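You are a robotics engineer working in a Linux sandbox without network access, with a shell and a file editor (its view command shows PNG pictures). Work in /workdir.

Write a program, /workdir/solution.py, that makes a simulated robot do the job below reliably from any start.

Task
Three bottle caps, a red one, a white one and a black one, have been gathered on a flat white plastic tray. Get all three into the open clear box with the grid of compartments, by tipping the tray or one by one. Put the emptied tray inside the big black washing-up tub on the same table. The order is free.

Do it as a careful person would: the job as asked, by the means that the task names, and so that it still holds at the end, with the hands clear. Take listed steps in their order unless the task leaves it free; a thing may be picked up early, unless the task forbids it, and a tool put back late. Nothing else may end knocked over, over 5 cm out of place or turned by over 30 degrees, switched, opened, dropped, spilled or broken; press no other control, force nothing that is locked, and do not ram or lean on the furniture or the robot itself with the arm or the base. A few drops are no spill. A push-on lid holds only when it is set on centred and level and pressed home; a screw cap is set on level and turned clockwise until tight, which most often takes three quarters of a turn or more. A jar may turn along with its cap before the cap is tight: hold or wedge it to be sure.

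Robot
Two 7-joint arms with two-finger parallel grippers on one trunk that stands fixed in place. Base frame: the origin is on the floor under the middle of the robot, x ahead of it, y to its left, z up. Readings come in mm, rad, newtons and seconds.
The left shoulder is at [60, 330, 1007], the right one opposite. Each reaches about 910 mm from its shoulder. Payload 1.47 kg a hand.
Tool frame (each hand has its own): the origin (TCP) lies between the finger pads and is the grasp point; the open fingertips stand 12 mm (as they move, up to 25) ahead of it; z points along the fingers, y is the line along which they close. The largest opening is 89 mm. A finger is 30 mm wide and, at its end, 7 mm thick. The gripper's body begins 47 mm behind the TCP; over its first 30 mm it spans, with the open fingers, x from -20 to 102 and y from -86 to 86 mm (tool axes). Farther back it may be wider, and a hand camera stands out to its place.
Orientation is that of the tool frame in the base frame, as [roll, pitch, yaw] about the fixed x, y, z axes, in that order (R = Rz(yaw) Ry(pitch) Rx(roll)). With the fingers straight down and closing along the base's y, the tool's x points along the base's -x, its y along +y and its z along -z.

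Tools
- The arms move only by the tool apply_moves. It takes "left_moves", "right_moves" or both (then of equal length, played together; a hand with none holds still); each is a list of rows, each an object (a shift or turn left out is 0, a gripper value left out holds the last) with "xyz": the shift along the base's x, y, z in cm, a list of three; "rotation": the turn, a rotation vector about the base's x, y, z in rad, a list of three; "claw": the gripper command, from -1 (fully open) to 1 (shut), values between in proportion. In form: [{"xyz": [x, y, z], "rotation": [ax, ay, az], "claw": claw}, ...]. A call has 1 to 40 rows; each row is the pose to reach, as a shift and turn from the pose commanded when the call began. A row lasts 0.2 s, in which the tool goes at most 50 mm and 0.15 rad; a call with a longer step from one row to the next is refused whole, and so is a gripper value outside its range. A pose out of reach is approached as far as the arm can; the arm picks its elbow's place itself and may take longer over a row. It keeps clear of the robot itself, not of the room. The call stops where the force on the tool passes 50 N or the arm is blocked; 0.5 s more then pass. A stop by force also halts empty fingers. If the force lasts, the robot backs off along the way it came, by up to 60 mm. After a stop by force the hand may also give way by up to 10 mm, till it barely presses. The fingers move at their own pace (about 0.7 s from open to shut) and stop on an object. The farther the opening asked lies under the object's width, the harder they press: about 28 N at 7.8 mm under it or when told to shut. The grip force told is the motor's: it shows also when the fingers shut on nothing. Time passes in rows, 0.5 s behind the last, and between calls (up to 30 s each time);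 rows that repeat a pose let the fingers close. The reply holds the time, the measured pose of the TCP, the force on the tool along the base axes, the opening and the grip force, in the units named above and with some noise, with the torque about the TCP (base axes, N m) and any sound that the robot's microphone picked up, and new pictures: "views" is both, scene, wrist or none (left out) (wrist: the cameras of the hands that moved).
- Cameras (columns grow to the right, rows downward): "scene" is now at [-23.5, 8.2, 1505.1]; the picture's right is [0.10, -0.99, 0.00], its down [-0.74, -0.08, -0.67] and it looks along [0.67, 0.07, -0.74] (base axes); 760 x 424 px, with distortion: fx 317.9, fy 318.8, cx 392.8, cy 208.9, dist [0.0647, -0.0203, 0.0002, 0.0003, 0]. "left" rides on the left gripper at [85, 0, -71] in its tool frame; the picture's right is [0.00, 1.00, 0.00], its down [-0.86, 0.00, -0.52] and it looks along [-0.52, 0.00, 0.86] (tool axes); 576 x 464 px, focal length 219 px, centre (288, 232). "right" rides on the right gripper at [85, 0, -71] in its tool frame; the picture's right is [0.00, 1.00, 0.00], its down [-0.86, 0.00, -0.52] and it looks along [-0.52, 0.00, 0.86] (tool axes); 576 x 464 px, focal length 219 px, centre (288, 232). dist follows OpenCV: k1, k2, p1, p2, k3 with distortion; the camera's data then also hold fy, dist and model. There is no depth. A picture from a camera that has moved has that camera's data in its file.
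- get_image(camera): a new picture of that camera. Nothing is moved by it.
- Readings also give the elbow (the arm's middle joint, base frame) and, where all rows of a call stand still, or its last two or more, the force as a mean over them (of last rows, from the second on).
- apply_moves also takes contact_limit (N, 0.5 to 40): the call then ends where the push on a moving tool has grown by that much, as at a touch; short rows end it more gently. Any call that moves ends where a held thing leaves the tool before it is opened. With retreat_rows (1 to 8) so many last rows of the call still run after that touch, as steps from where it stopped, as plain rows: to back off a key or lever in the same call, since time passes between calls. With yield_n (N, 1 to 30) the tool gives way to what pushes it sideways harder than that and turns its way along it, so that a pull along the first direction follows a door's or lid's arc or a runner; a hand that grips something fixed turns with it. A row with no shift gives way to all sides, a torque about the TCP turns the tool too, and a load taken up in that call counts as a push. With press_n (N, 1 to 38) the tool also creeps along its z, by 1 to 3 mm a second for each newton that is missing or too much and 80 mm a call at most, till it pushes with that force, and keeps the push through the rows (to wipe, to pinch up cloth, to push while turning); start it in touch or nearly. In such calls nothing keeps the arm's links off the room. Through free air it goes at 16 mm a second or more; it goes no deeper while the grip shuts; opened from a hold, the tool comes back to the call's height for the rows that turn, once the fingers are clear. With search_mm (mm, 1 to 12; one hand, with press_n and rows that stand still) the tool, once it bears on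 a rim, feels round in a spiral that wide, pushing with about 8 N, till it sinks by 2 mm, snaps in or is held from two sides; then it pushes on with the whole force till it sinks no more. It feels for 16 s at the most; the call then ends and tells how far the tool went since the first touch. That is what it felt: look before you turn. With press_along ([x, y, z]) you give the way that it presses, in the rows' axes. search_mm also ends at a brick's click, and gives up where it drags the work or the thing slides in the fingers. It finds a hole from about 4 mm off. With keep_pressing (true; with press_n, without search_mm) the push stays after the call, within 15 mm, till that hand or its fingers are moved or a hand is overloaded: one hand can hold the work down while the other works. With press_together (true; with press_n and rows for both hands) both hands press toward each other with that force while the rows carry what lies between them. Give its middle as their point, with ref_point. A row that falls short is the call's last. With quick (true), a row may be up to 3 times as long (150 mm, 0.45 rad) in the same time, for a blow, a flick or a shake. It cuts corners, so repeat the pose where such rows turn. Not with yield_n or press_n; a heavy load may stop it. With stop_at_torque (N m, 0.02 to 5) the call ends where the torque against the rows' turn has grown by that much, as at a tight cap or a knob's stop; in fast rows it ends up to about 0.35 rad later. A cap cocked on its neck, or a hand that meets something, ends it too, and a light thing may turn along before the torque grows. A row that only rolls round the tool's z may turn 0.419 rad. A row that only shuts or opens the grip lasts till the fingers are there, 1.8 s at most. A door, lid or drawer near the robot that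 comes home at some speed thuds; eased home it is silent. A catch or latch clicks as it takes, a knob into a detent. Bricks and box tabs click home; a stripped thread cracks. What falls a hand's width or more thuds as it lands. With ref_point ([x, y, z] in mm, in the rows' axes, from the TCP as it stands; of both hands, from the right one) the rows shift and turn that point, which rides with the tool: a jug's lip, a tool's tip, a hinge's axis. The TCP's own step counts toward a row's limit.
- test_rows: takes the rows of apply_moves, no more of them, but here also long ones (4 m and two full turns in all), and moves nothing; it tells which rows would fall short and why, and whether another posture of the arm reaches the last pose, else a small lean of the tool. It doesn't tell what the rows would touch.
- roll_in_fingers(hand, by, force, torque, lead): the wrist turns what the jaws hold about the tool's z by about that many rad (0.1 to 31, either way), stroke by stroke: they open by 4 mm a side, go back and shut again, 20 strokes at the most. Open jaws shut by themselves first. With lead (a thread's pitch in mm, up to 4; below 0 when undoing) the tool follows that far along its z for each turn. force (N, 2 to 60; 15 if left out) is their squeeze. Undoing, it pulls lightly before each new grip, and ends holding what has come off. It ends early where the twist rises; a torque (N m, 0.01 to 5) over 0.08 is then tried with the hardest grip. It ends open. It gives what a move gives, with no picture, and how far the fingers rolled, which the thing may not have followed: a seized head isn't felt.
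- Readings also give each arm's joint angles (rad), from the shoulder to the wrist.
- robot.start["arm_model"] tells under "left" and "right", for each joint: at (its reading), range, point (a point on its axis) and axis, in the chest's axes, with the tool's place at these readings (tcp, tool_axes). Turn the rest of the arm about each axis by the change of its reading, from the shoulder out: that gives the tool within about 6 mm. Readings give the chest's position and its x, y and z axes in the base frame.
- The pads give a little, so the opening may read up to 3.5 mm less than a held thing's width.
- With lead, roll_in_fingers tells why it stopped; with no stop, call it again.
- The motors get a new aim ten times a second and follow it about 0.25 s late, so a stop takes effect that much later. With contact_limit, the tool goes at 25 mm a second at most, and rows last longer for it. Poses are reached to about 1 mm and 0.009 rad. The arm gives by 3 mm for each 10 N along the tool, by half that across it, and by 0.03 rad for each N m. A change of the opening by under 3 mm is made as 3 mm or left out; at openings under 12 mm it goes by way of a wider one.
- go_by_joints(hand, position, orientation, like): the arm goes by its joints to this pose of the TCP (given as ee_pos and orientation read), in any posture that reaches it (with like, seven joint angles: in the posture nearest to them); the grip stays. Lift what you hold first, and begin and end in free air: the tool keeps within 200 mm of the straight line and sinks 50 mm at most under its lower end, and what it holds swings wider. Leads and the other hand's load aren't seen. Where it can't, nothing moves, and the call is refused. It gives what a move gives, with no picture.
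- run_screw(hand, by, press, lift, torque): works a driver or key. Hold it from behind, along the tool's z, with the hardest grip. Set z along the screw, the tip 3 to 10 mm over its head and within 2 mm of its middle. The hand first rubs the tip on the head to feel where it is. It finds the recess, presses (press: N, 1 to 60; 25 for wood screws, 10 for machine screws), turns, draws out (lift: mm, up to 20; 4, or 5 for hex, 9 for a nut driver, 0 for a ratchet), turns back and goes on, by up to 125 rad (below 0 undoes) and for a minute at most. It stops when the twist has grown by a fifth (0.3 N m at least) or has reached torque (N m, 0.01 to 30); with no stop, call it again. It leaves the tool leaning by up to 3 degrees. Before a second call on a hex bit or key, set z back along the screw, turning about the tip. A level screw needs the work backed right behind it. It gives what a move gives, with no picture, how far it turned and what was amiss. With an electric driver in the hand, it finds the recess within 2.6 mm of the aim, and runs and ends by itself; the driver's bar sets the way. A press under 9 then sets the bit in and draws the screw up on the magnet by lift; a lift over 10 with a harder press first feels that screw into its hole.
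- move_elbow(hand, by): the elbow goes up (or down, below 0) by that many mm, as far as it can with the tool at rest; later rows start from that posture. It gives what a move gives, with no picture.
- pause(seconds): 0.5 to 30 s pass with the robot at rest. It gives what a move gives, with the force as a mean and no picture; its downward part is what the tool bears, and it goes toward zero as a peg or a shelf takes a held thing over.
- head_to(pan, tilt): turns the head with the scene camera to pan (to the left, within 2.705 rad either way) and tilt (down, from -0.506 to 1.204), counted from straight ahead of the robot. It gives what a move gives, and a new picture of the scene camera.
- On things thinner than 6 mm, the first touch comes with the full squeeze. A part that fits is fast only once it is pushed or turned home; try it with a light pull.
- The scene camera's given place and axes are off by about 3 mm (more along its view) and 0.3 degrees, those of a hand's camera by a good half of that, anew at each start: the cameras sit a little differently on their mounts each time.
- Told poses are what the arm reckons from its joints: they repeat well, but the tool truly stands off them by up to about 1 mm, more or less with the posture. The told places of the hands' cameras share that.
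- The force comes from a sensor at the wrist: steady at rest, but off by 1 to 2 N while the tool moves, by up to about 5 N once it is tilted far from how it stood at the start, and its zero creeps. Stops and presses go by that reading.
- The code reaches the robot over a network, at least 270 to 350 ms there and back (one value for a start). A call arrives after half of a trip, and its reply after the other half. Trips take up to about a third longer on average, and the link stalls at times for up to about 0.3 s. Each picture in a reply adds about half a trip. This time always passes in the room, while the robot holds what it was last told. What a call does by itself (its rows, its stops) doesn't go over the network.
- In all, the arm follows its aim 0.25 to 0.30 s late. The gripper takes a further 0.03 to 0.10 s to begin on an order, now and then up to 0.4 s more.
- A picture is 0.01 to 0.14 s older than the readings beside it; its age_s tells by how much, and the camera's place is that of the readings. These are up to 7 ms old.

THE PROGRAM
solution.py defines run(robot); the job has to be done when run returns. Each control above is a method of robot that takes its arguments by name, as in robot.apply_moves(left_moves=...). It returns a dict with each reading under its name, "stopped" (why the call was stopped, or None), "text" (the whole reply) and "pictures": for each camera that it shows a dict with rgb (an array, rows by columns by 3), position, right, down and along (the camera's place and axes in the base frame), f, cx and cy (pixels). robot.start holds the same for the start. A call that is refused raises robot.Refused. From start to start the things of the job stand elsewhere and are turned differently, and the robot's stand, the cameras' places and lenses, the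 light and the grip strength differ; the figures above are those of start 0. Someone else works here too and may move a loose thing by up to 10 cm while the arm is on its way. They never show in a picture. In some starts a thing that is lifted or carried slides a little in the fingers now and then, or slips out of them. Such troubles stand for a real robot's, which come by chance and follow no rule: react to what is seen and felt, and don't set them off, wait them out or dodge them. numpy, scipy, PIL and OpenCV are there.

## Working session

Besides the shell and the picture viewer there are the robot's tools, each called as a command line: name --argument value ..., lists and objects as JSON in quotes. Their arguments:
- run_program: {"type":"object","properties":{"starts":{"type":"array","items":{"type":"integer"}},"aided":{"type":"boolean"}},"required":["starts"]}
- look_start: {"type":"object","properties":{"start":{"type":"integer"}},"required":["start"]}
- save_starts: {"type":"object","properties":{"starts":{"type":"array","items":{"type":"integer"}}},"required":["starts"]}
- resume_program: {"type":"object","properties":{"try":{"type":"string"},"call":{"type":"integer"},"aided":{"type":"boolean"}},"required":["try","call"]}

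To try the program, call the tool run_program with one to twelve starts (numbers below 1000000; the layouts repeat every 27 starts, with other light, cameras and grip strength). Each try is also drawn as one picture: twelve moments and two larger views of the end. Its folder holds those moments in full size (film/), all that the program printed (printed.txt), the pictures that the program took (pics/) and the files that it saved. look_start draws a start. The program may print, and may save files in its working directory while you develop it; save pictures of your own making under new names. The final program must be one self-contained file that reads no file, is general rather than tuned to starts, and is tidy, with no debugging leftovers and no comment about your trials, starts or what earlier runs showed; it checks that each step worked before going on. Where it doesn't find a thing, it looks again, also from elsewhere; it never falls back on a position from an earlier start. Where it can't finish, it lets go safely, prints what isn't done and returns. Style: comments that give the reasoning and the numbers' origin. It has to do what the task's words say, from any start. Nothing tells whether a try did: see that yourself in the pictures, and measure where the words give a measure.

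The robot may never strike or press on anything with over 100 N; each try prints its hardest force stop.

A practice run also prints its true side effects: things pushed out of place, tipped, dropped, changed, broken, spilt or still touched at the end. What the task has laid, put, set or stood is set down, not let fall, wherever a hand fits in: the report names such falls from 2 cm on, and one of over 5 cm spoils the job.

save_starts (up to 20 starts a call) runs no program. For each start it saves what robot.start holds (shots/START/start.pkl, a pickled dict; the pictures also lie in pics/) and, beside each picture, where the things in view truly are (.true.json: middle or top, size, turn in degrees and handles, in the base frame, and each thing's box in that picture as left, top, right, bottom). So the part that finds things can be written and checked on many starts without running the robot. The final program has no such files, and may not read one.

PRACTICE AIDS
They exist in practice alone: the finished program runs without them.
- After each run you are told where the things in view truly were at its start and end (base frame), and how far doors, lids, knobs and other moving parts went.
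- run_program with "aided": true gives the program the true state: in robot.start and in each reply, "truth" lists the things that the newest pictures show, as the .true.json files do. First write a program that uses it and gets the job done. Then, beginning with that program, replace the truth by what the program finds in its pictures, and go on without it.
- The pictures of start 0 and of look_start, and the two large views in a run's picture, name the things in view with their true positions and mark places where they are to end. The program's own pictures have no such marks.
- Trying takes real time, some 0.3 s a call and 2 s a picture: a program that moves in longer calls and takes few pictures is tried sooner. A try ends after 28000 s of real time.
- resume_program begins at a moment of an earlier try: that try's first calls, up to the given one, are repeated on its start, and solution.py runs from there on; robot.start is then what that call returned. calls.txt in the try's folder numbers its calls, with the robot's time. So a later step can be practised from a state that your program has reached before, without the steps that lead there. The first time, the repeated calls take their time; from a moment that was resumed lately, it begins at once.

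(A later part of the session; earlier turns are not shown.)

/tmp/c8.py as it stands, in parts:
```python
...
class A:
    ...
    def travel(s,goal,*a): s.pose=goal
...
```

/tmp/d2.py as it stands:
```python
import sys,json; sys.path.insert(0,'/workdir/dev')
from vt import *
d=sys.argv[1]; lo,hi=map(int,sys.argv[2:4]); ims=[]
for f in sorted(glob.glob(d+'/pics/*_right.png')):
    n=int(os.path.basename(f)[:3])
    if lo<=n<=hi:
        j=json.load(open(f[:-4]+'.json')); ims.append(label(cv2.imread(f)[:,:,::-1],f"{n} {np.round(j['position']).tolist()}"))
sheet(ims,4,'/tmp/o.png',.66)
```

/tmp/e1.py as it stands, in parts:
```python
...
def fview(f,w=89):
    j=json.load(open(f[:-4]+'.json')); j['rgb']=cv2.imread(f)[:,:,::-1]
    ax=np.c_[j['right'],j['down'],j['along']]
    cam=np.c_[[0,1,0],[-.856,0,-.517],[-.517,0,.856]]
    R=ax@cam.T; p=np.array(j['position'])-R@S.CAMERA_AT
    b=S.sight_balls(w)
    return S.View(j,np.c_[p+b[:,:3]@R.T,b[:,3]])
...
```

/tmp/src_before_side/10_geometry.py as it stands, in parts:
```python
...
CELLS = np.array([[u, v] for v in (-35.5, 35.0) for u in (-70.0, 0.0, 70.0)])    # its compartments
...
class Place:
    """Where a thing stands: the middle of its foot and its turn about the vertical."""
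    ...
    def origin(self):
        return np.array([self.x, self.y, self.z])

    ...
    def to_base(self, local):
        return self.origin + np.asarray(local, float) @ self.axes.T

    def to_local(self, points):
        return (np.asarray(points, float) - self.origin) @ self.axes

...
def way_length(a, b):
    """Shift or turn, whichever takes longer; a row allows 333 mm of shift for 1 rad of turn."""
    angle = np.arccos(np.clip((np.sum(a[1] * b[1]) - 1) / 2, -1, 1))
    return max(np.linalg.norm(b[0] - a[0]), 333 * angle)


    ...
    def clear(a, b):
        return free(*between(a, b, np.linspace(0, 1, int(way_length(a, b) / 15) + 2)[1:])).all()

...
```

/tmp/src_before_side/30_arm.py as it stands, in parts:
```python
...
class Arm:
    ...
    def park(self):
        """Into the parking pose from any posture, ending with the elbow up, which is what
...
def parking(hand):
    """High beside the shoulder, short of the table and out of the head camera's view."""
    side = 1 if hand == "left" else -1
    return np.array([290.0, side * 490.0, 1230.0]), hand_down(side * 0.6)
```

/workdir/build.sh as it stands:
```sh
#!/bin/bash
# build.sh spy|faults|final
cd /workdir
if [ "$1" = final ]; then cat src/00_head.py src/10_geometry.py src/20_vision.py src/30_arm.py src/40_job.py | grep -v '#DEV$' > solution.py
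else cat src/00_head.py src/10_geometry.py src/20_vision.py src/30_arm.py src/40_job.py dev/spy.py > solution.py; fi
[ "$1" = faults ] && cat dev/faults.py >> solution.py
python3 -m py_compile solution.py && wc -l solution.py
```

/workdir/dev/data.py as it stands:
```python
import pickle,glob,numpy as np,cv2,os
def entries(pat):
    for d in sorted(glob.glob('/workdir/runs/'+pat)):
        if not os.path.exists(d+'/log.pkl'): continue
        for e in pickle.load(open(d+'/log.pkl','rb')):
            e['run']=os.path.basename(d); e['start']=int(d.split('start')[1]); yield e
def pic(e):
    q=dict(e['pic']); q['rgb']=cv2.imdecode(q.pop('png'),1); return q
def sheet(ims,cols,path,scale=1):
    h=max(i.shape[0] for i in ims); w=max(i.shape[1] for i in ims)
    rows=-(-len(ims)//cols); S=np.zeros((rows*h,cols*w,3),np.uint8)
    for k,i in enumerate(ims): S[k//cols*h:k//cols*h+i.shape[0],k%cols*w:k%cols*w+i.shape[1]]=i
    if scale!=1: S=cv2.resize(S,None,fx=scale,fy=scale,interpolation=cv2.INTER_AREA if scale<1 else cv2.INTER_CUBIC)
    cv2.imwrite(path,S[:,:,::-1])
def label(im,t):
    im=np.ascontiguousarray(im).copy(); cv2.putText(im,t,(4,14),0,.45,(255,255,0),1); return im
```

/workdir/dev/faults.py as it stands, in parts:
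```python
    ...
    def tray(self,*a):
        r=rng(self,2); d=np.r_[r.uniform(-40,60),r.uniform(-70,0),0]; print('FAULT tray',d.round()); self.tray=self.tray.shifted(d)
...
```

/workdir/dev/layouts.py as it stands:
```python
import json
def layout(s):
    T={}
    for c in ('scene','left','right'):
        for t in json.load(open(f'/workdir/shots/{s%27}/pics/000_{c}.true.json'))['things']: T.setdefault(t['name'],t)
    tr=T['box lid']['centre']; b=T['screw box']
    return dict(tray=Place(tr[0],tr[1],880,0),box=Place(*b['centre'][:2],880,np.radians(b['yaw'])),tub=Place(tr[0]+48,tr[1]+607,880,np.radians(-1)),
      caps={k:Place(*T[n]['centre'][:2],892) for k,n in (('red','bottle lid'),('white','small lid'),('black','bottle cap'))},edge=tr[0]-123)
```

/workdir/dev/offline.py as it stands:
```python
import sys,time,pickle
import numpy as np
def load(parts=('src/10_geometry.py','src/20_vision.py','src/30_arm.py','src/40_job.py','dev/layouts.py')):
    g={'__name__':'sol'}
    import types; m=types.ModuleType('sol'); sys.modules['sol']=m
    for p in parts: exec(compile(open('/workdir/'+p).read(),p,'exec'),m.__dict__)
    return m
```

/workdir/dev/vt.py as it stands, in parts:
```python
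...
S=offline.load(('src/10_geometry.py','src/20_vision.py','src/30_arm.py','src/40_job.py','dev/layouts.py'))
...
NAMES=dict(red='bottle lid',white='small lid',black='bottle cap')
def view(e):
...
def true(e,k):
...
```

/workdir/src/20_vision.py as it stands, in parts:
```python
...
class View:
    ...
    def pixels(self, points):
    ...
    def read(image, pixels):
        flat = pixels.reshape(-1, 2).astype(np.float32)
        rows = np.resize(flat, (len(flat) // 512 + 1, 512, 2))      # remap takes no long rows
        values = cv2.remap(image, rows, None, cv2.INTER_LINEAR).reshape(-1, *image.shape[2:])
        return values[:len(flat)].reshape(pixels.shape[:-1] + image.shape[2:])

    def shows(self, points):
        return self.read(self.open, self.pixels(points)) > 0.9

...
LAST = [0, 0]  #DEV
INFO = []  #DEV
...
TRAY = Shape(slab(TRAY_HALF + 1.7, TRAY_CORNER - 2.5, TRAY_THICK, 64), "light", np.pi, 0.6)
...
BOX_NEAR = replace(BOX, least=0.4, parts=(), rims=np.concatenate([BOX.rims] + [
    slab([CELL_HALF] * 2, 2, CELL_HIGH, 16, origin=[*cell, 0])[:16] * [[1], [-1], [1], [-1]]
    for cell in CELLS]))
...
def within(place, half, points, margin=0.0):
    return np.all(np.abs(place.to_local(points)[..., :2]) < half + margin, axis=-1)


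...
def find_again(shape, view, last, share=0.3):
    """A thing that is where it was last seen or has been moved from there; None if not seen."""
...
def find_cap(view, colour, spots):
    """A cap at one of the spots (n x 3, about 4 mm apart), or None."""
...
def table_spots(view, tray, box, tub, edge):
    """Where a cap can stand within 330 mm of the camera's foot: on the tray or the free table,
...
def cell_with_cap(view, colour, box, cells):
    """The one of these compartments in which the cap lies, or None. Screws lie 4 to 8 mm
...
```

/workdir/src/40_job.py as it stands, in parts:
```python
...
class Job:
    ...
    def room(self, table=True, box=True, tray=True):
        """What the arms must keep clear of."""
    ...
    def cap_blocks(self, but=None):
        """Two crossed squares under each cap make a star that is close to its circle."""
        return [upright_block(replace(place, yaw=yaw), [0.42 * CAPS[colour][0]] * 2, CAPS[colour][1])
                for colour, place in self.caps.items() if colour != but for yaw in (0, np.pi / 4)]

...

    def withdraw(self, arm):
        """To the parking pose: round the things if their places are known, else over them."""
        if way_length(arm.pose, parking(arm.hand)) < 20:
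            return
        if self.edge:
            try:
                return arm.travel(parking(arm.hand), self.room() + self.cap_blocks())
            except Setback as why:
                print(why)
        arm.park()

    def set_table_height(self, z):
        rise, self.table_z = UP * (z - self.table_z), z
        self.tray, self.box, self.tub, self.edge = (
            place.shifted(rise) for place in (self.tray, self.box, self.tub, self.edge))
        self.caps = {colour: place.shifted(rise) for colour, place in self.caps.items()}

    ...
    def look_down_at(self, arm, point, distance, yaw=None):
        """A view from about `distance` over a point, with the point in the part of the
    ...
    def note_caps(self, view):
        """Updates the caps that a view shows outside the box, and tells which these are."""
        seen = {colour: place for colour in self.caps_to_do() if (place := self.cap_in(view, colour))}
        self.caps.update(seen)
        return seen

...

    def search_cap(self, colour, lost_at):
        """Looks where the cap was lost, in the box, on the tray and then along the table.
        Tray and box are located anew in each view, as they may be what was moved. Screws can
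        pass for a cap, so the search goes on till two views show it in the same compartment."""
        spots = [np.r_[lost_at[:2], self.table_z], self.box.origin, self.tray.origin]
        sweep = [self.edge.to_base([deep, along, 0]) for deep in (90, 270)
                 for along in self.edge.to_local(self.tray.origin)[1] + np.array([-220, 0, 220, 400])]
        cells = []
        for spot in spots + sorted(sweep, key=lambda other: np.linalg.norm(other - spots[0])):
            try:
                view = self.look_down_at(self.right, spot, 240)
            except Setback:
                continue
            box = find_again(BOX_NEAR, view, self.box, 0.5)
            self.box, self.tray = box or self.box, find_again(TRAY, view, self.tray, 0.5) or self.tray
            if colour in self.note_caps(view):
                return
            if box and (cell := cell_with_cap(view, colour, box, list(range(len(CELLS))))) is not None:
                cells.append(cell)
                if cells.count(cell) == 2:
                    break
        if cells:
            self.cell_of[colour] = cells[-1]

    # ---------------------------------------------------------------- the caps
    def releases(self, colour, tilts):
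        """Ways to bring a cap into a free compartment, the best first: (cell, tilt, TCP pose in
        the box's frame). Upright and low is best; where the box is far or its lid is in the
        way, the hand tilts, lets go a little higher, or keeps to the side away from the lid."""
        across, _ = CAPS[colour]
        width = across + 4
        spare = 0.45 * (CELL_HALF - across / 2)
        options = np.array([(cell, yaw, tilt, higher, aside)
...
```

View /tmp/o.png

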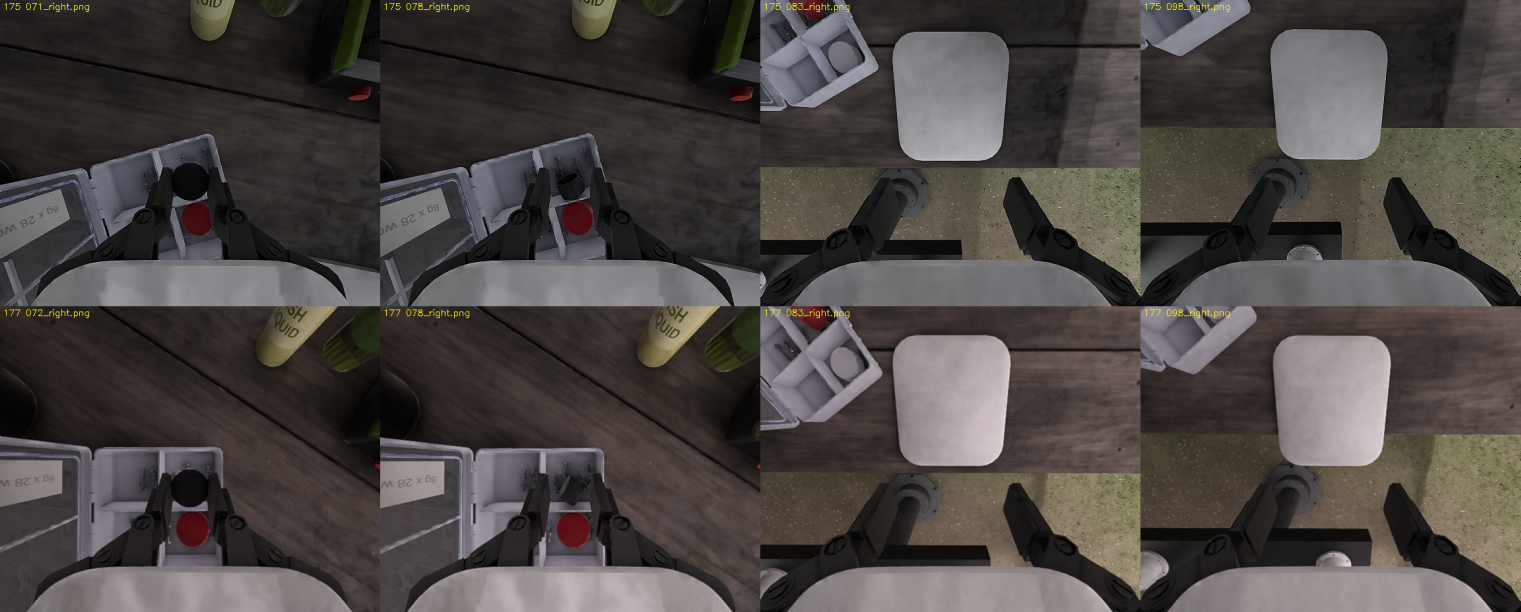

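```bash
cd /workdir; ls -d runs/*/ | sed 's/_start.*//' | sort | uniq -c | awk '{printf "%s:%s ", $2, $1}'; echo; ls runs/*/log.pkl | sed 's/_start.*//' | sort | uniq -c | awk '{printf "%s:%s ", $2, $1}'; cat > /tmp/e3.py <<'E'
import sys; sys.path.insert(0,'/workdir/dev')
from vt import *
import collections
from multiprocessing import Pool
def one(e):
    if e['rd']['right_grasp_force']>5 or 'screw box' not in e['truth'] or NAMES['black'] not in e['truth']: return None
    v=view(e); box=true(e,'box')
    if not v.shows(box.origin): return None
    b=true(e,'black'); inbox=S.within(box,S.BOX_HALF,b.origin)
    k=int(np.argmin(np.abs(S.CELLS-box.to_local(b.origin)[:2]).max(1))) if inbox else None
    S.INFO.clear(); a=S.cell_with_cap(v,'black',box,list(range(6)))
    kind='ok' if a==k and k is not None else 'false' if a is not None else 'miss' if inbox else 'none'
    i=S.INFO[-1] if S.INFO else None
    return kind,e['why'][0],round(np.linalg.norm(v.eye-box.origin)),i and (i[1],round(float(i[2]),2),round(float(i[5]),2),round(float(i[7]),2)),e['run'],e['n']
E=[e for pat in sys.argv[1:] for e in entries(pat) if e['cam']=='right' and e['truth']]
R=[r for r in Pool(2).map(one,E) if r]
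print(collections.Counter((r[0],r[1]) for r in R))
for r in R:
    if r[0] in('false',) or (r[0]=='ok' and r[1]!='put_cap'): print(r)
a=np.array([r[3][1:] for r in R if r[0]=='ok' and r[1]=='put_cap']); print(np.percentile(a,[0,10,50,90,100],axis=0).round(2).tolist())
E
time python3 /tmp/e3.py '011*' '012*' '014*' '015*' '017*' '021*' '022*'
```

```text
runs/003:1 runs/004:1 runs/005:1 runs/006:1 runs/007:1 runs/008:1 runs/009:2 runs/010:1 runs/011:8 runs/012:12 runs/013:4 runs/014:3 runs/015:2 runs/016:8 runs/017:3 runs/018:12 runs/019:12 runs/020:8 runs/021:8 runs/022:1 runs/023:12 runs/024:12 runs/025:1 runs/026:12 runs/027:12 
runs/009:2 runs/011:8 runs/012:12 runs/013:4 runs/014:3 runs/015:2 runs/016:8 runs/017:3 runs/018:12 runs/019:12 runs/020:8 runs/021:8 runs/022:1 runs/023:12 runs/025:1 Counter({('none', 'look_down_at'): 70, ('miss', 'look_down_at'): 50, ('none', 'put_cap'): 36, ('none', 'take_cap'): 23, ('ok', 'put_cap'): 9, ('ok', 'look_down_at'): 5, ('none', '_run_module_as_main'): 5, ('false', 'put_cap'): 3, ('miss', 'put_cap'): 2, ('miss', 'slide_tray'): 1, ('false', 'look_down_at'): 1})
('false', 'put_cap', 191, ('b', 0.76, -0.71, -0.96), '011_start1', 43)
('false', 'put_cap', 201, ('bs', 0.82, -0.29, -1.0), '011_start7', 50)
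('ok', 'look_down_at', 403, ('b', 0.79, -2.64, -3.11), '011_start7', 91)
('false', 'look_down_at', 391, ('bs', 0.82, -0.84, -1.17), '017_start101', 79)
('ok', 'look_down_at', 241, ('b', 0.91, -0.67, -1.42), '021_start208', 167)
('ok', 'look_down_at', 245, ('b', 0.78, -0.52, -1.45), '021_start208', 196)
('ok', 'look_down_at', 305, ('b', 0.77, -1.06, -1.74), '021_start208', 199)
('ok', 'look_down_at', 323, ('b', 0.92, -1.04, -1.78), '021_start208', 206)
('false', 'put_cap', 205, ('bs', 0.81, -0.2, -0.92), '021_start210', 52)
[[0.78, -2.03, -3.18], [0.84, -1.69, -2.4], [0.87, -1.06, -1.93], [0.96, -0.65, -1.32], [0.98, -0.51, -1.21]]
real	0m15.552s
user	0m27.532s
sys	0m0.724s
```

```bash
cd /workdir; python3 - <<'E'
p='src/40_job.py'; s=open(p).read()
a=s.index('    def search_cap(self'); b=s.index('    # ---------------------------------------------------------------- the caps')
new='''    def search_cap(self, colour, lost_at):
        """Looks where the cap was lost, in the box, on the tray and then along the table.
        Tray and box are located anew in each view, as they may be what was moved. Screws can
        pass for a cap in one view, so a compartment that seems to hold it is looked into from
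        nearer by, and it counts only once two views show it there."""
        spots = [np.r_[lost_at[:2], self.table_z], self.box.origin, self.tray.origin]
        sweep = [self.edge.to_base([deep, along, 0]) for deep in (90, 270)
                 for along in self.edge.to_local(self.tray.origin)[1] + np.array([-220, 0, 220, 400])]
        looks = [(spot, 240) for spot in spots + sorted(sweep, key=lambda other: np.linalg.norm(other - spots[0]))]
        sighted = set()
        while looks:
            try:
                view = self.look_down_at(self.right, *looks.pop(0))
            except Setback:
                continue
            box = find_again(BOX_NEAR, view, self.box, 0.5)
            self.box, self.tray = box or self.box, find_again(TRAY, view, self.tray, 0.5) or self.tray
            if colour in self.note_caps(view):
                return
            if box and (cell := cell_with_cap(view, colour, box, list(range(len(CELLS))))) is not None:
                if cell in sighted:
                    self.cell_of[colour] = cell
                    return
                sighted.add(cell)
                looks.insert(0, (box.to_base([*CELLS[cell], 0]), 170))

'''
open(p,'w').write(s[:a]+new+s[b:])
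E
./build.sh final; cat dev/layouts.py | head -30; cat /tmp/d3.py
```

```text
1541 solution.py
import json
def layout(s):
    T={}
    for c in ('scene','left','right'):
        for t in json.load(open(f'/workdir/shots/{s%27}/pics/000_{c}.true.json'))['things']: T.setdefault(t['name'],t)
    tr=T['box lid']['centre']; b=T['screw box']
    return dict(tray=Place(tr[0],tr[1],880,0),box=Place(*b['centre'][:2],880,np.radians(b['yaw'])),tub=Place(tr[0]+48,tr[1]+607,880,np.radians(-1)),
      caps={k:Place(*T[n]['centre'][:2],892) for k,n in (('red','bottle lid'),('white','small lid'),('black','bottle cap'))},edge=tr[0]-123)
# planning in all layouts: can each cap be planned, and with what release?
import sys; sys.path.insert(0,'/workdir/dev')
from vt import *
from multiprocessing import Pool
def one(k):
    L=S.layout(k); j=S.Job.__new__(S.Job); j.caps=dict(L['caps']); j.cell_of={}; j.tray,j.box,j.tub=L['tray'],L['box'],L['tub']; j.edge=S.Place(L['edge'],0,880)
    out=[]
    for c in S.CAPS:
        try:
            tilt,(p,R),w=j.plan_cap(c); cell,at,local=j.reachable_release(c,tilt,(p+S.UP*S.HOVER,R))
            tips=at+local[:,2]*S.tip_ahead(S.CAPS[c][0]+4)
            out.append(f"{c} cell{cell} tilt{np.degrees(tilt):3.0f} foot{tips[2]-S.cap_foot_to_tips(tilt):3.0f} aside{S.CELLS[cell][1]-tips[1]:2.0f}")
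            j.cell_of[c]=cell; del j.caps[c]
        except S.Setback as e: out.append(str(e))
    return k,out
for k,o in Pool(2).map(one,range(27)): print(k,' | '.join(o))
```

```bash
cd /workdir; for s in 175 177 170 179; do echo $s $(grep get_image runs/027_start$s/calls.txt | awk '{print $1}' | tr '\n' ' '); done
```

```text
175 7 11 15 21 26 30 33 39 44 48 51 56 61 65 72 78 84 86 92 102
177 7 11 15 21 26 30 33 39 44 48 51 56 61 65 72 78 84 86 92 102
170 6 10 14 20 25 29 32 38 43 47 50 55 60 64 71 77 83 85 91 101
179 8 12 16 23 27 30 36 41 45 48 54 59 63 66 71 76 80 87 93 99 101 107 117
```

resume_program --try "027_start173" --call 64

```text
start 173: the program ran to its end; ended at 681 s after 294 calls; force stops 0; side effects: none; picture: runs/028_start173/film.png
truly, at the start (base frame, mm): bottle lid middle [508.0, -363.0, 902.0], turned 55.0 degrees; screw box middle [674.0, -194.0, 899.0], turned 98.0 degrees; small lid middle [569.0, -481.0, 900.0], turned 22.0 degrees; bottle cap middle [600.0, -420.0, 902.0], turned -90.0 degrees; box lid middle [560.0, -420.0, 886.0], turned -90.0 degrees; wash tub top [608.0, 187.0, 884.0], turned -91.0 degrees; screw box latch middle [583.0, -206.0, 1085.0], turned to 62.0 degrees (shut 0.0, open 100.0); screw box lid middle [585.0, -206.0, 991.0], turned to 96.0 degrees (shut 0.0, open 100.0); washing-up tub middle [608.0, 187.0, 947.0], turned -91.0 degrees
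truly, at the end (base frame, mm): bottle lid middle [708.0, -185.0, 898.0], turned 71.0 degrees; screw box middle [674.0, -194.0, 899.0], turned 98.0 degrees; small lid middle [715.0, -260.0, 892.0], turned 9.0 degrees; bottle cap middle [873.0, -412.0, 896.0], turned 168.0 degrees; box lid middle [613.0, 232.0, 890.0], turned -10.0 degrees; wash tub top [623.0, 201.0, 884.0], turned -92.0 degrees; jar lid middle [505.0, 606.0, 928.0], turned -90.0 degrees; glass jar middle [555.0, 534.0, 928.0], turned -77.0 degrees; short jar middle [539.0, 606.0, 927.0], turned -90.0 degrees; drinking glass middle [534.0, 668.0, 938.0], turned -95.0 degrees; small jar middle [599.0, 463.0, 936.0], turned -80.0 degrees; jar spatula middle [573.0, 438.0, 898.0], turned -66.0 degrees; screw box latch middle [583.0, -206.0, 1085.0], turned to 62.0 degrees (shut 0.0, open 100.0)
truly, parts that move: screw box latch turns from 0 (shut) to 100 (open) degrees: 62 at the start, 62 to 62 on the way, 62 at the end; screw box lid turns from 0 (shut) to 100 (open) degrees: 96 at the start, 96 to 96 on the way, 96 at the end; left stove knob turns from 0 (shut) to 160 (open) degrees: 0 at the start, 0 to 0 on the way, 0 at the end; igniter button slides from 0 (shut) to 5 (open) mm: -0 at the start, -0 to -0 on the way, -0 at the end; right stove knob turns from 0 (shut) to 160 (open) degrees: 0 at the start, 0 to 0 on the way, 0 at the end; left wind shield turns from 0 (shut) to 100 (open) degrees: 92 at the start, 92 to 92 on the way, 92 at the end
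the white cap is not where it was
no clear way for the left hand
NOT DONE: the black cap was not seen in the box
```

View /workdir/runs/028_start173/film.png

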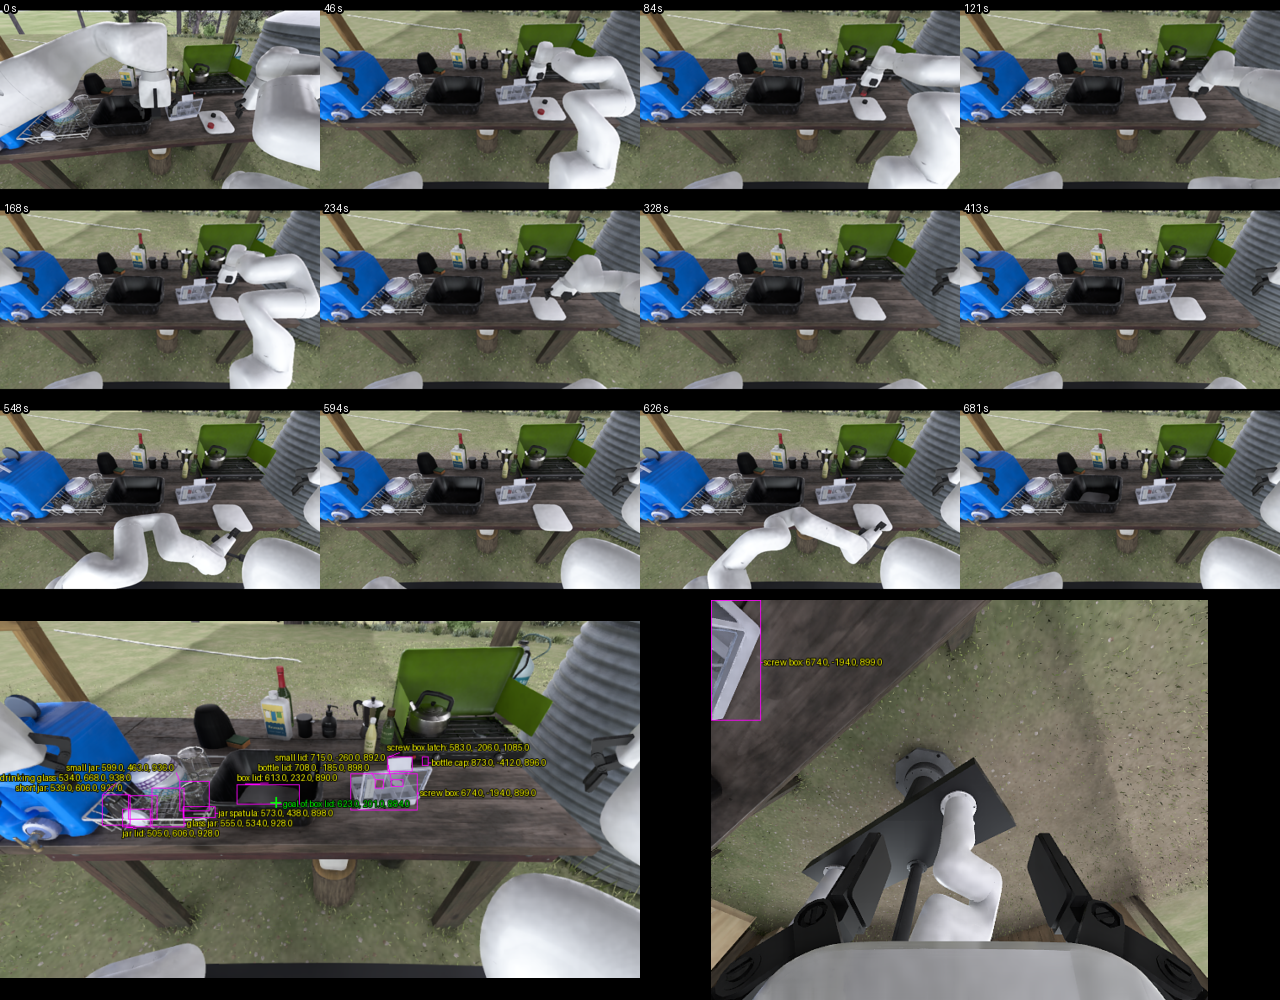

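```bash
cd /workdir; ls runs/028_start173/pics | grep png | tr '\n' ' '; python3 /tmp/d2.py runs/028_start173 0 60; awk '{printf "%s:%s:%s ", $1,$2,substr($4,1,5)}' runs/028_start173/calls.txt | tail -c 1800
```

```text
087_scene.png 092_right.png 096_right.png 101_right.png 105_right.png 110_right.png 115_right.png 120_right.png 123_right.png 129_right.png 133_right.png 138_right.png 144_right.png 149_right.png 154_right.png 157_right.png 163_right.png 167_right.png 173_right.png 176_right.png 180_right.png 184_right.png 187_right.png 191_right.png 194_right.png 197_right.png 203_right.png 208_right.png 213_scene.png 216_right.png 219_right.png 224_right.png 228_right.png 231_right.png 236_right.png 239_right.png 242_right.png 245_right.png 249_right.png 254_right.png 259_right.png 264_scene.png 267_right.png 270_right.png 274_right.png 279_right.png 282_right.png 286_right.png 289_right.png 293_right.png 296_right.png 299_right.png 304_right.png 310_right.png 314_scene.png 317_right.png 324_scene.png 330_right.png 337_scene.png 339_scene.png 361_left.png 364_left.png 367_scene.png 368_scene.png 371_right.png 378_scene.png 380_scene.png 390_scene.png 400_left.png 2:test_ 247:457.6:apply 248:457.9:get_i 249:459.3:test_ 250:463.5:apply 251:463.9:get_i 252:465.1:test_ 253:468.9:apply 254:469.3:get_i 255:471.0:test_ 256:474.4:apply 257:474.7:get_i 258:476.7:test_ 259:478.8:apply 260:480.8:apply 261:482.0:apply 262:482.4:get_i 263:484.4:test_ 264:485.8:apply 265:487.2:apply 266:489.1:apply 267:489.4:get_i 268:491.4:test_ 269:493.2:apply 270:497.4:apply 271:498.7:head_ 272:506.8:test_ 273:509.5:apply 274:509.8:get_i 275:512.1:apply 276:512.4:test_ 277:515.1:apply 278:516.6:apply 279:520.0:apply 280:521.3:apply 281:521.6:get_i 282:525.5:apply 283:527.3:apply 284:527.6:test_ 285:530.2:apply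 286:531.9:apply 287:532.2:get_i 288:532.9:test_ 289:535.3:apply 290:537.0:apply 291:538.0:test_ 292:546.5:apply 293:547.7:apply 294:548.0:get_i 295:552.0:apply 296:552.3:get_i 297:554.3:apply 298:556.1:apply 299:557.2:test_ 300:559.1:test_ 301:560.2:test_ 302:561.3:test_ 303:562.3:test_ 304:562.6:test_ 305:563.8:apply 306:567.2:apply 307:568.8:apply 308:571.3:apply 309:572.9:apply 310:573.2:test_ 311:574.7:apply 312:575.5:test_ 313:577.4:apply 314:581.4:apply 315:583.8:apply 316:585.5:apply 317:585.8:get_i 318:586.8:test_ 319:588.7:apply 320:589.0:get_i 321:590.1:test_ 322:593.6:apply 323:593.9:get_i 324:596.0:head_ 325:602.4:test_ 326:604.8:apply 327:605.1:get_i 328:606.3:test_ 329:608.8:apply 330:610.2:apply 331:611.5:test_ 332:619.3:apply 333:621.3:apply 334:621.6:get_i 335:625.9:apply 336:626.2:get_i 337:628.2:apply 338:630.0:apply 339:631.4:test_ 340:633.4:test_ 341:634.6:test_ 342:636.6:apply 343:639.6:apply 344:641.6:apply 345:645.9:apply 346:646.2:get_i 347:653.5:apply 348:655.4:apply 349:657.0:apply 350:659.9:apply 351:667.9:apply 352:670.1:apply 353:672.6:apply 354:673.0:test_ 355:675.3:apply 356:675.6:get_i 357:676.3:test_ 358:680.5:apply Traceback (most recent call last):
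  File "/tmp/d2.py", line 8, in <module>
    sheet(ims,4,'/tmp/o.png',.66)
    ~~~~~^^^^^^^^^^^^^^^^^^^^^^^^
  File "/workdir/dev/data.py", line 10, in sheet
    h=max(i.shape[0] for i in ims); w=max(i.shape[1] for i in ims)
ValueError: max() iterable argument is empty
```

```bash
cd /workdir; cat > /tmp/e4.py <<'E'
import sys; sys.path.insert(0,'/tmp')
from e1 import *
box=S.Place(674,-194,880,np.radians(98)); tray=S.Place(560,-420,880,0); tub=S.Place(608,187,880,np.radians(-1)); edge=S.Place(437,0,880)
ims=[]
for f in sorted(glob.glob('runs/028_start173/pics/*_right.png'))[:16]:
    v=fview(f); S.INFO.clear(); spots=S.table_spots(v,tray,box,tub,edge)
    b=S.find_again(S.BOX_NEAR,v,box,.5); out=[]
    im=cv2.imread(f)[:,:,::-1].copy()
    for c in S.CAPS:
        S.INFO.clear(); a=S.find_cap(v,c,spots)
        if a: out.append((c,a.origin.round(),S.INFO[-1][1:3] if S.INFO else S.LAST[0])); cv2.circle(im,tuple(int(q) for q in v.pixels(a.origin+[0,0,16])),25,(255,0,255),1)
    print(os.path.basename(f),v.eye.round(),bool(b),[S.cell_with_cap(v,c,b or box,list(range(6))) for c in S.CAPS],out)
    ims.append(label(im,os.path.basename(f)))
sheet(ims,4,'/tmp/o.png',.66)
E
python3 /tmp/e4.py
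```

```text
092_right.png [ 539. -420. 1149.] False [None, None, None] []
096_right.png [ 561. -419. 1120.] False [0, None, None] []
101_right.png [ 675. -239. 1217.] True [0, 1, None] []
105_right.png [ 718. -258. 1050.] False [0, 1, None] []
110_right.png [ 747. -408. 1049.] False [0, None, None] []
115_right.png [ 662. -396. 1119.] False [0, 1, None] []
120_right.png [ 672. -241. 1217.] True [0, 1, 5] []
123_right.png [ 718. -258. 1050.] False [0, 1, None] []
129_right.png [ 562. -416. 1121.] False [0, None, None] []
133_right.png [ 711. -418. 1120.] False [0, None, None] []
138_right.png [ 531. -417. 1121.] False [None, None, None] []
144_right.png [ 712. -198. 1180.] True [0, 1, None] []
149_right.png [ 561. -415. 1120.] False [0, None, None] []
154_right.png [ 672. -239. 1216.] True [0, 1, 5] []
157_right.png [ 709. -190. 1150.] True [0, 1, None] []
163_right.png [ 561. -419. 1120.] False [0, None, None] []
```

View /tmp/o.png

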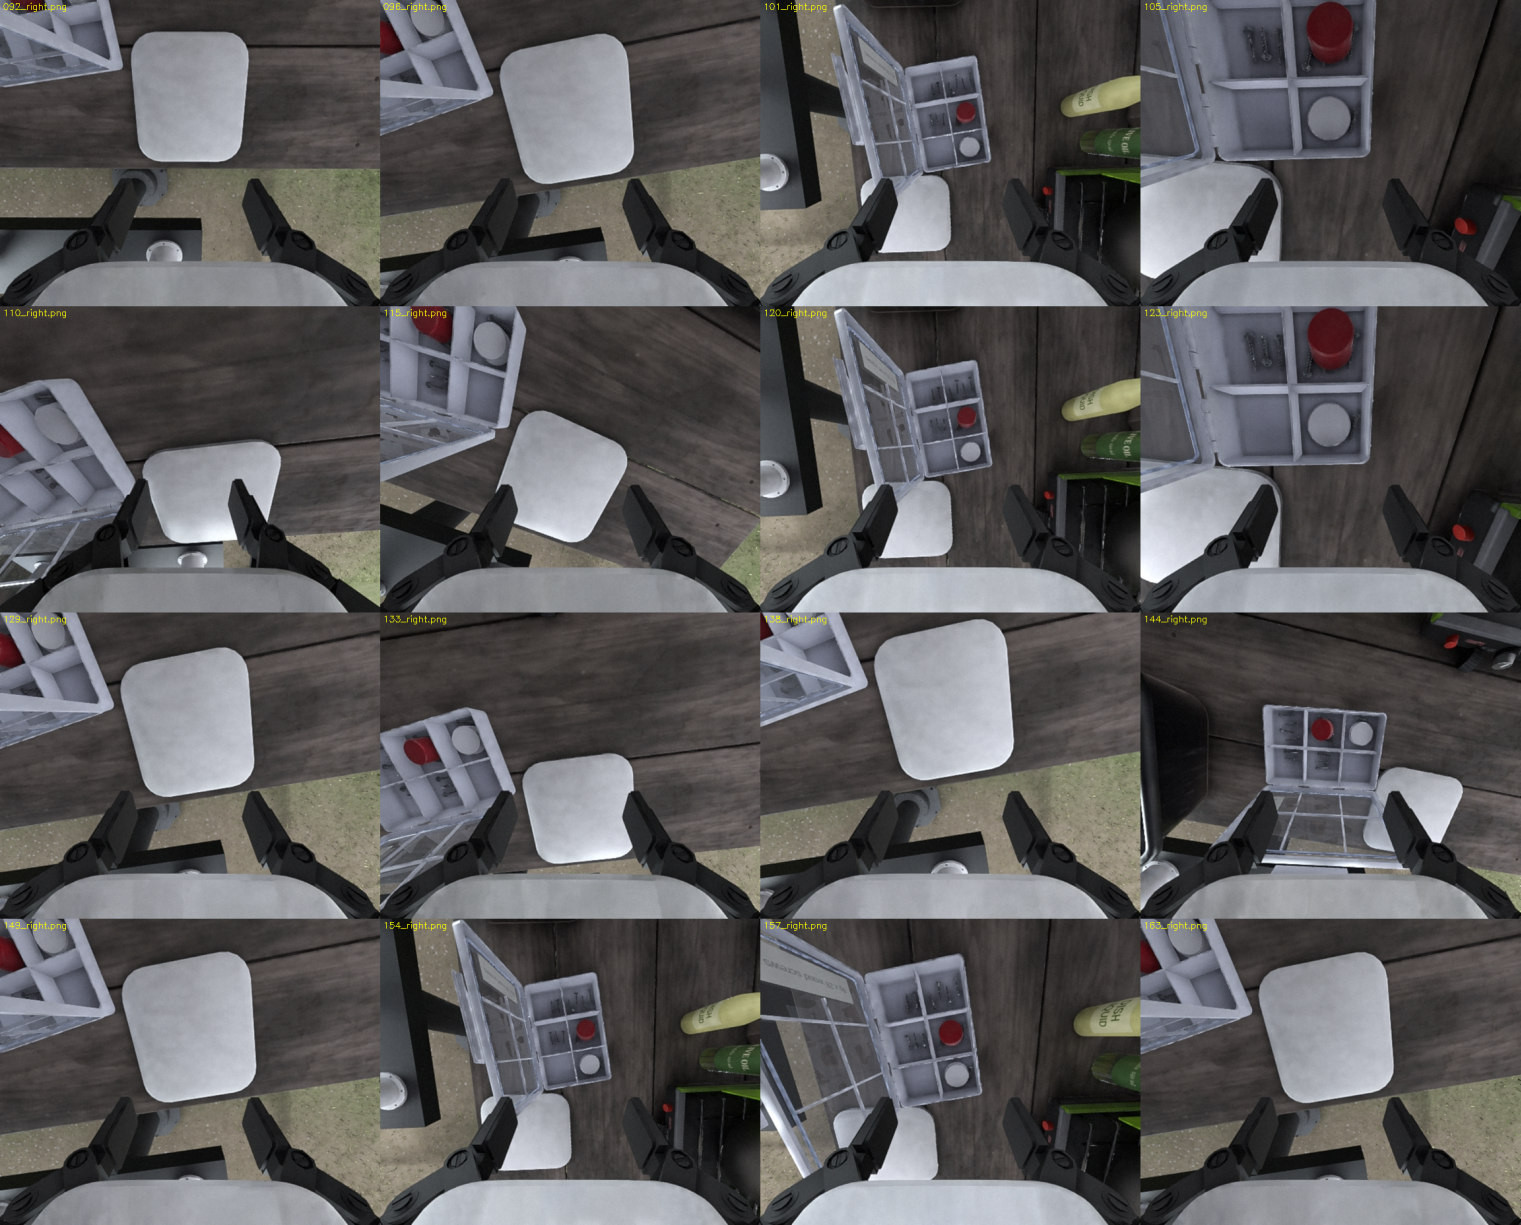

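```bash
cd /workdir; cat > /tmp/e5.py <<'E'
import sys; sys.path.insert(0,'/workdir/dev')
from vt import *
import collections
D=collections.OrderedDict()
for pat in ('021*','023*','019*'):
  for e in entries(pat):
    rd=e['rd']
    if np.linalg.norm(np.array(rd['right_ee_pos'])-S.parking('right')[0])<20:
        D.setdefault(e['run'],[]).append(tuple(np.round(rd['right_elbow']).astype(int).tolist()))
for k,v in D.items(): print(k,v[0],v[-1])
E
python3 /tmp/e5.py
```

```text
021_start200 (-37, -312, 1288) (-43, -327, 1286)
021_start204 (-38, -314, 1288) (-41, -319, 1287)
021_start208 (-36, -312, 1288) (-36, -311, 1288)
021_start209 (-37, -313, 1288) (-48, -340, 1284)
021_start210 (-38, -315, 1288) (-48, -344, 1284)
021_start211 (-37, -312, 1288) (-56, -373, 1278)
021_start212 (-38, -313, 1288) (-50, -342, 1283)
021_start213 (-38, -314, 1287) (-41, -317, 1287)
023_start133 (-38, -313, 1287) (-39, -315, 1287)
023_start134 (-37, -313, 1288) (-60, -420, 1264)
023_start135 (-37, -312, 1288) (-44, -324, 1286)
023_start136 (-38, -314, 1288) (-41, -321, 1287)
023_start137 (-39, -315, 1287) (-56, -380, 1277)
023_start138 (-38, -315, 1288) (-39, -319, 1288)
023_start139 (-38, -314, 1288) (-54, -361, 1280)
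023_start140 (-38, -313, 1288) (-53, -362, 1281)
023_start141 (-38, -315, 1288) (-42, -325, 1287)
023_start142 (-37, -313, 1288) (-43, -325, 1286)
023_start143 (-38, -313, 1288) (-39, -316, 1287)
023_start144 (-37, -313, 1288) (-41, -324, 1287)
019_start121 (-37, -312, 1288) (-28, -296, 1289)
019_start122 (-38, -314, 1288) (-43, -328, 1286)
019_start123 (-38, -313, 1288) (-44, -330, 1286)
019_start124 (-37, -313, 1288) (-47, -335, 1285)
019_start125 (-36, -311, 1288) (-38, -315, 1288)
019_start126 (-38, -313, 1288) (-37, -311, 1288)
019_start127 (-36, -310, 1288) (-45, -335, 1285)
019_start128 (-37, -315, 1288) (-43, -327, 1286)
019_start129 (-37, -313, 1288) (-51, -352, 1282)
019_start130 (-36, -312, 1288) (-46, -336, 1285)
019_start131 (-37, -314, 1288) (-51, -347, 1282)
019_start132 (-37, -313, 1288) (-42, -321, 1286)
```

```bash
cd /workdir; python3 - <<'E'
p='src/40_job.py'; s=open(p).read()
a=s.index('    def search_cap(self'); b=s.index('    # ---------------------------------------------------------------- the caps')
new='''    def note_in_box(self, view, colour):
        """Notes the compartment in which a view shows a cap, and tells whether there is one.
        From afar, screws can pass for a cap; so a look from near by has to bear it out."""
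        cell = cell_with_cap(view, colour, self.box, list(range(len(CELLS))))
        if cell is not None:
            near = self.look_down_at(self.right, self.box.to_base([*CELLS[cell], 0]), 170)
            box = find_again(BOX_NEAR, near, self.box, 0.12)
            if box and cell_with_cap(near, colour, box, [cell]) is not None:
                self.cell_of[colour] = cell
        return colour in self.cell_of

    def search_cap(self, colour, lost_at):
        """Looks where the cap was lost, in the box, on the tray and then along the table.
        Tray and box are located anew in each view, as they may be what was moved."""
        spots = [np.r_[lost_at[:2], self.table_z], self.box.origin, self.tray.origin]
        sweep = [self.edge.to_base([deep, along, 0]) for deep in (90, 270)
                 for along in self.edge.to_local(self.tray.origin)[1] + np.array([-220, 0, 220, 400])]
        for spot in spots + sorted(sweep, key=lambda other: np.linalg.norm(other - spots[0])):
            try:
                view = self.look_down_at(self.right, spot, 240)
                box = find_again(BOX_NEAR, view, self.box, 0.5)
                self.box, self.tray = box or self.box, find_again(TRAY, view, self.tray, 0.5) or self.tray
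                if colour in self.note_caps(view) or (box and self.note_in_box(view, colour)):
                    return
            except Setback:     # that spot cannot be looked at; the others may show the cap
                continue

'''
s=s[:a]+new+s[b:]
old=s[s.index('    def withdraw(self'):s.index('    def set_table_height')]
new='''    def withdraw(self, arm):
        """To the parking pose: round the things if their places are known, else over them.
        Over many moves the elbow drifts, also into the other arm's way; parking sets it back."""
        if way_length(arm.pose, parking(arm.hand)) < 20:
            return
        if self.edge:
            try:
                arm.travel(parking(arm.hand), self.room() + self.cap_blocks())
            except Setback as why:
                print(why)
        arm.park()

'''
s=s.replace(old,new)
open(p,'w').write(s)
E
./build.sh final
```

```text
1543 solution.py
```

resume_program --try "027_start173" --call 64

```text
start 173: the program ran to its end; ended at 563 s after 235 calls; force stops 0; side effects: none; picture: runs/029_start173/film.png
truly, at the start (base frame, mm): bottle lid middle [508.0, -363.0, 902.0], turned 55.0 degrees; screw box middle [674.0, -194.0, 899.0], turned 98.0 degrees; small lid middle [569.0, -481.0, 900.0], turned 22.0 degrees; bottle cap middle [600.0, -420.0, 902.0], turned -90.0 degrees; box lid middle [560.0, -420.0, 886.0], turned -90.0 degrees; wash tub top [608.0, 187.0, 884.0], turned -91.0 degrees; screw box latch middle [583.0, -206.0, 1085.0], turned to 62.0 degrees (shut 0.0, open 100.0); screw box lid middle [585.0, -206.0, 991.0], turned to 96.0 degrees (shut 0.0, open 100.0); washing-up tub middle [608.0, 187.0, 947.0], turned -91.0 degrees
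truly, at the end (base frame, mm): bottle lid middle [708.0, -185.0, 898.0], turned 71.0 degrees; screw box middle [674.0, -194.0, 899.0], turned 98.0 degrees; small lid middle [715.0, -260.0, 892.0], turned 9.0 degrees; bottle cap middle [873.0, -412.0, 896.0], turned 168.0 degrees; box lid middle [614.0, 235.0, 890.0], turned -9.0 degrees; wash tub top [623.0, 205.0, 884.0], turned -92.0 degrees; jar lid middle [505.0, 606.0, 928.0], turned -90.0 degrees; glass jar middle [555.0, 534.0, 928.0], turned -77.0 degrees; short jar middle [539.0, 606.0, 927.0], turned -90.0 degrees; drinking glass middle [534.0, 668.0, 938.0], turned -95.0 degrees; small jar middle [599.0, 463.0, 936.0], turned -80.0 degrees; jar spatula middle [573.0, 438.0, 898.0], turned -66.0 degrees; screw box latch middle [583.0, -206.0, 1085.0], turned to 62.0 degrees (shut 0.0, open 100.0)
truly, parts that move: screw box latch turns from 0 (shut) to 100 (open) degrees: 62 at the start, 62 to 62 on the way, 62 at the end; screw box lid turns from 0 (shut) to 100 (open) degrees: 96 at the start, 96 to 96 on the way, 96 at the end; left stove knob turns from 0 (shut) to 160 (open) degrees: 0 at the start, 0 to 0 on the way, 0 at the end; igniter button slides from 0 (shut) to 5 (open) mm: -0 at the start, -0 to -0 on the way, -0 at the end; right stove knob turns from 0 (shut) to 160 (open) degrees: 0 at the start, 0 to 0 on the way, 0 at the end
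NOT DONE: the black cap was not seen in the box
```

resume_program --try "027_start177" --call 61

```text
start 177: the program ran to its end; ended at 448 s after 166 calls; force stops 0; side effects: none; picture: runs/030_start177/film.png
truly, at the start (base frame, mm): bottle lid middle [718.0, -391.0, 902.0], turned -139.0 degrees; screw box middle [763.0, -90.0, 899.0], turned 34.0 degrees; small lid middle [611.0, -380.0, 900.0], turned -88.0 degrees; bottle cap middle [700.0, -320.0, 902.0], turned -90.0 degrees; box lid middle [660.0, -320.0, 886.0], turned -90.0 degrees; screw box latch middle [712.0, -14.0, 1085.0], turned to 62.0 degrees (shut 0.0, open 100.0)
truly, at the end (base frame, mm): bottle lid middle [791.0, -115.0, 898.0], turned -134.0 degrees; screw box middle [763.0, -90.0, 899.0], turned 34.0 degrees; small lid middle [722.0, -155.0, 893.0], turned -43.0 degrees; box lid middle [706.0, 318.0, 890.0], turned 0.0 degrees; wash tub top [709.0, 288.0, 884.0], turned -91.0 degrees
truly, parts that move: screw box latch turns from 0 (shut) to 100 (open) degrees: 62 at the start, 62 to 62 on the way, 62 at the end; screw box lid turns from 0 (shut) to 100 (open) degrees: 96 at the start, 96 to 96 on the way, 96 at the end; left stove knob turns from 0 (shut) to 160 (open) degrees: 0 at the start, 0 to 0 on the way, 0 at the end; igniter button slides from 0 (shut) to 5 (open) mm: -0 at the start, -0 to -0 on the way, -0 at the end; right stove knob turns from 0 (shut) to 160 (open) degrees: 0 at the start, 0 to 0 on the way, 0 at the end; left wind shield turns from 0 (shut) to 100 (open) degrees: 92 at the start, 92 to 92 on the way, 92 at the end; coffee pot lid turns from 0 (shut) to 105 (open) degrees: -0 at the start, -0 to -0 on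 the way, -0 at the end
Done: the caps are in the box, the tray is in the tub.
```

```bash
cd /workdir; cp solution.py /tmp/final_v3.py; grep -c DEV solution.py; awk 'length>115' solution.py | wc -l
```

```text
0
0
```

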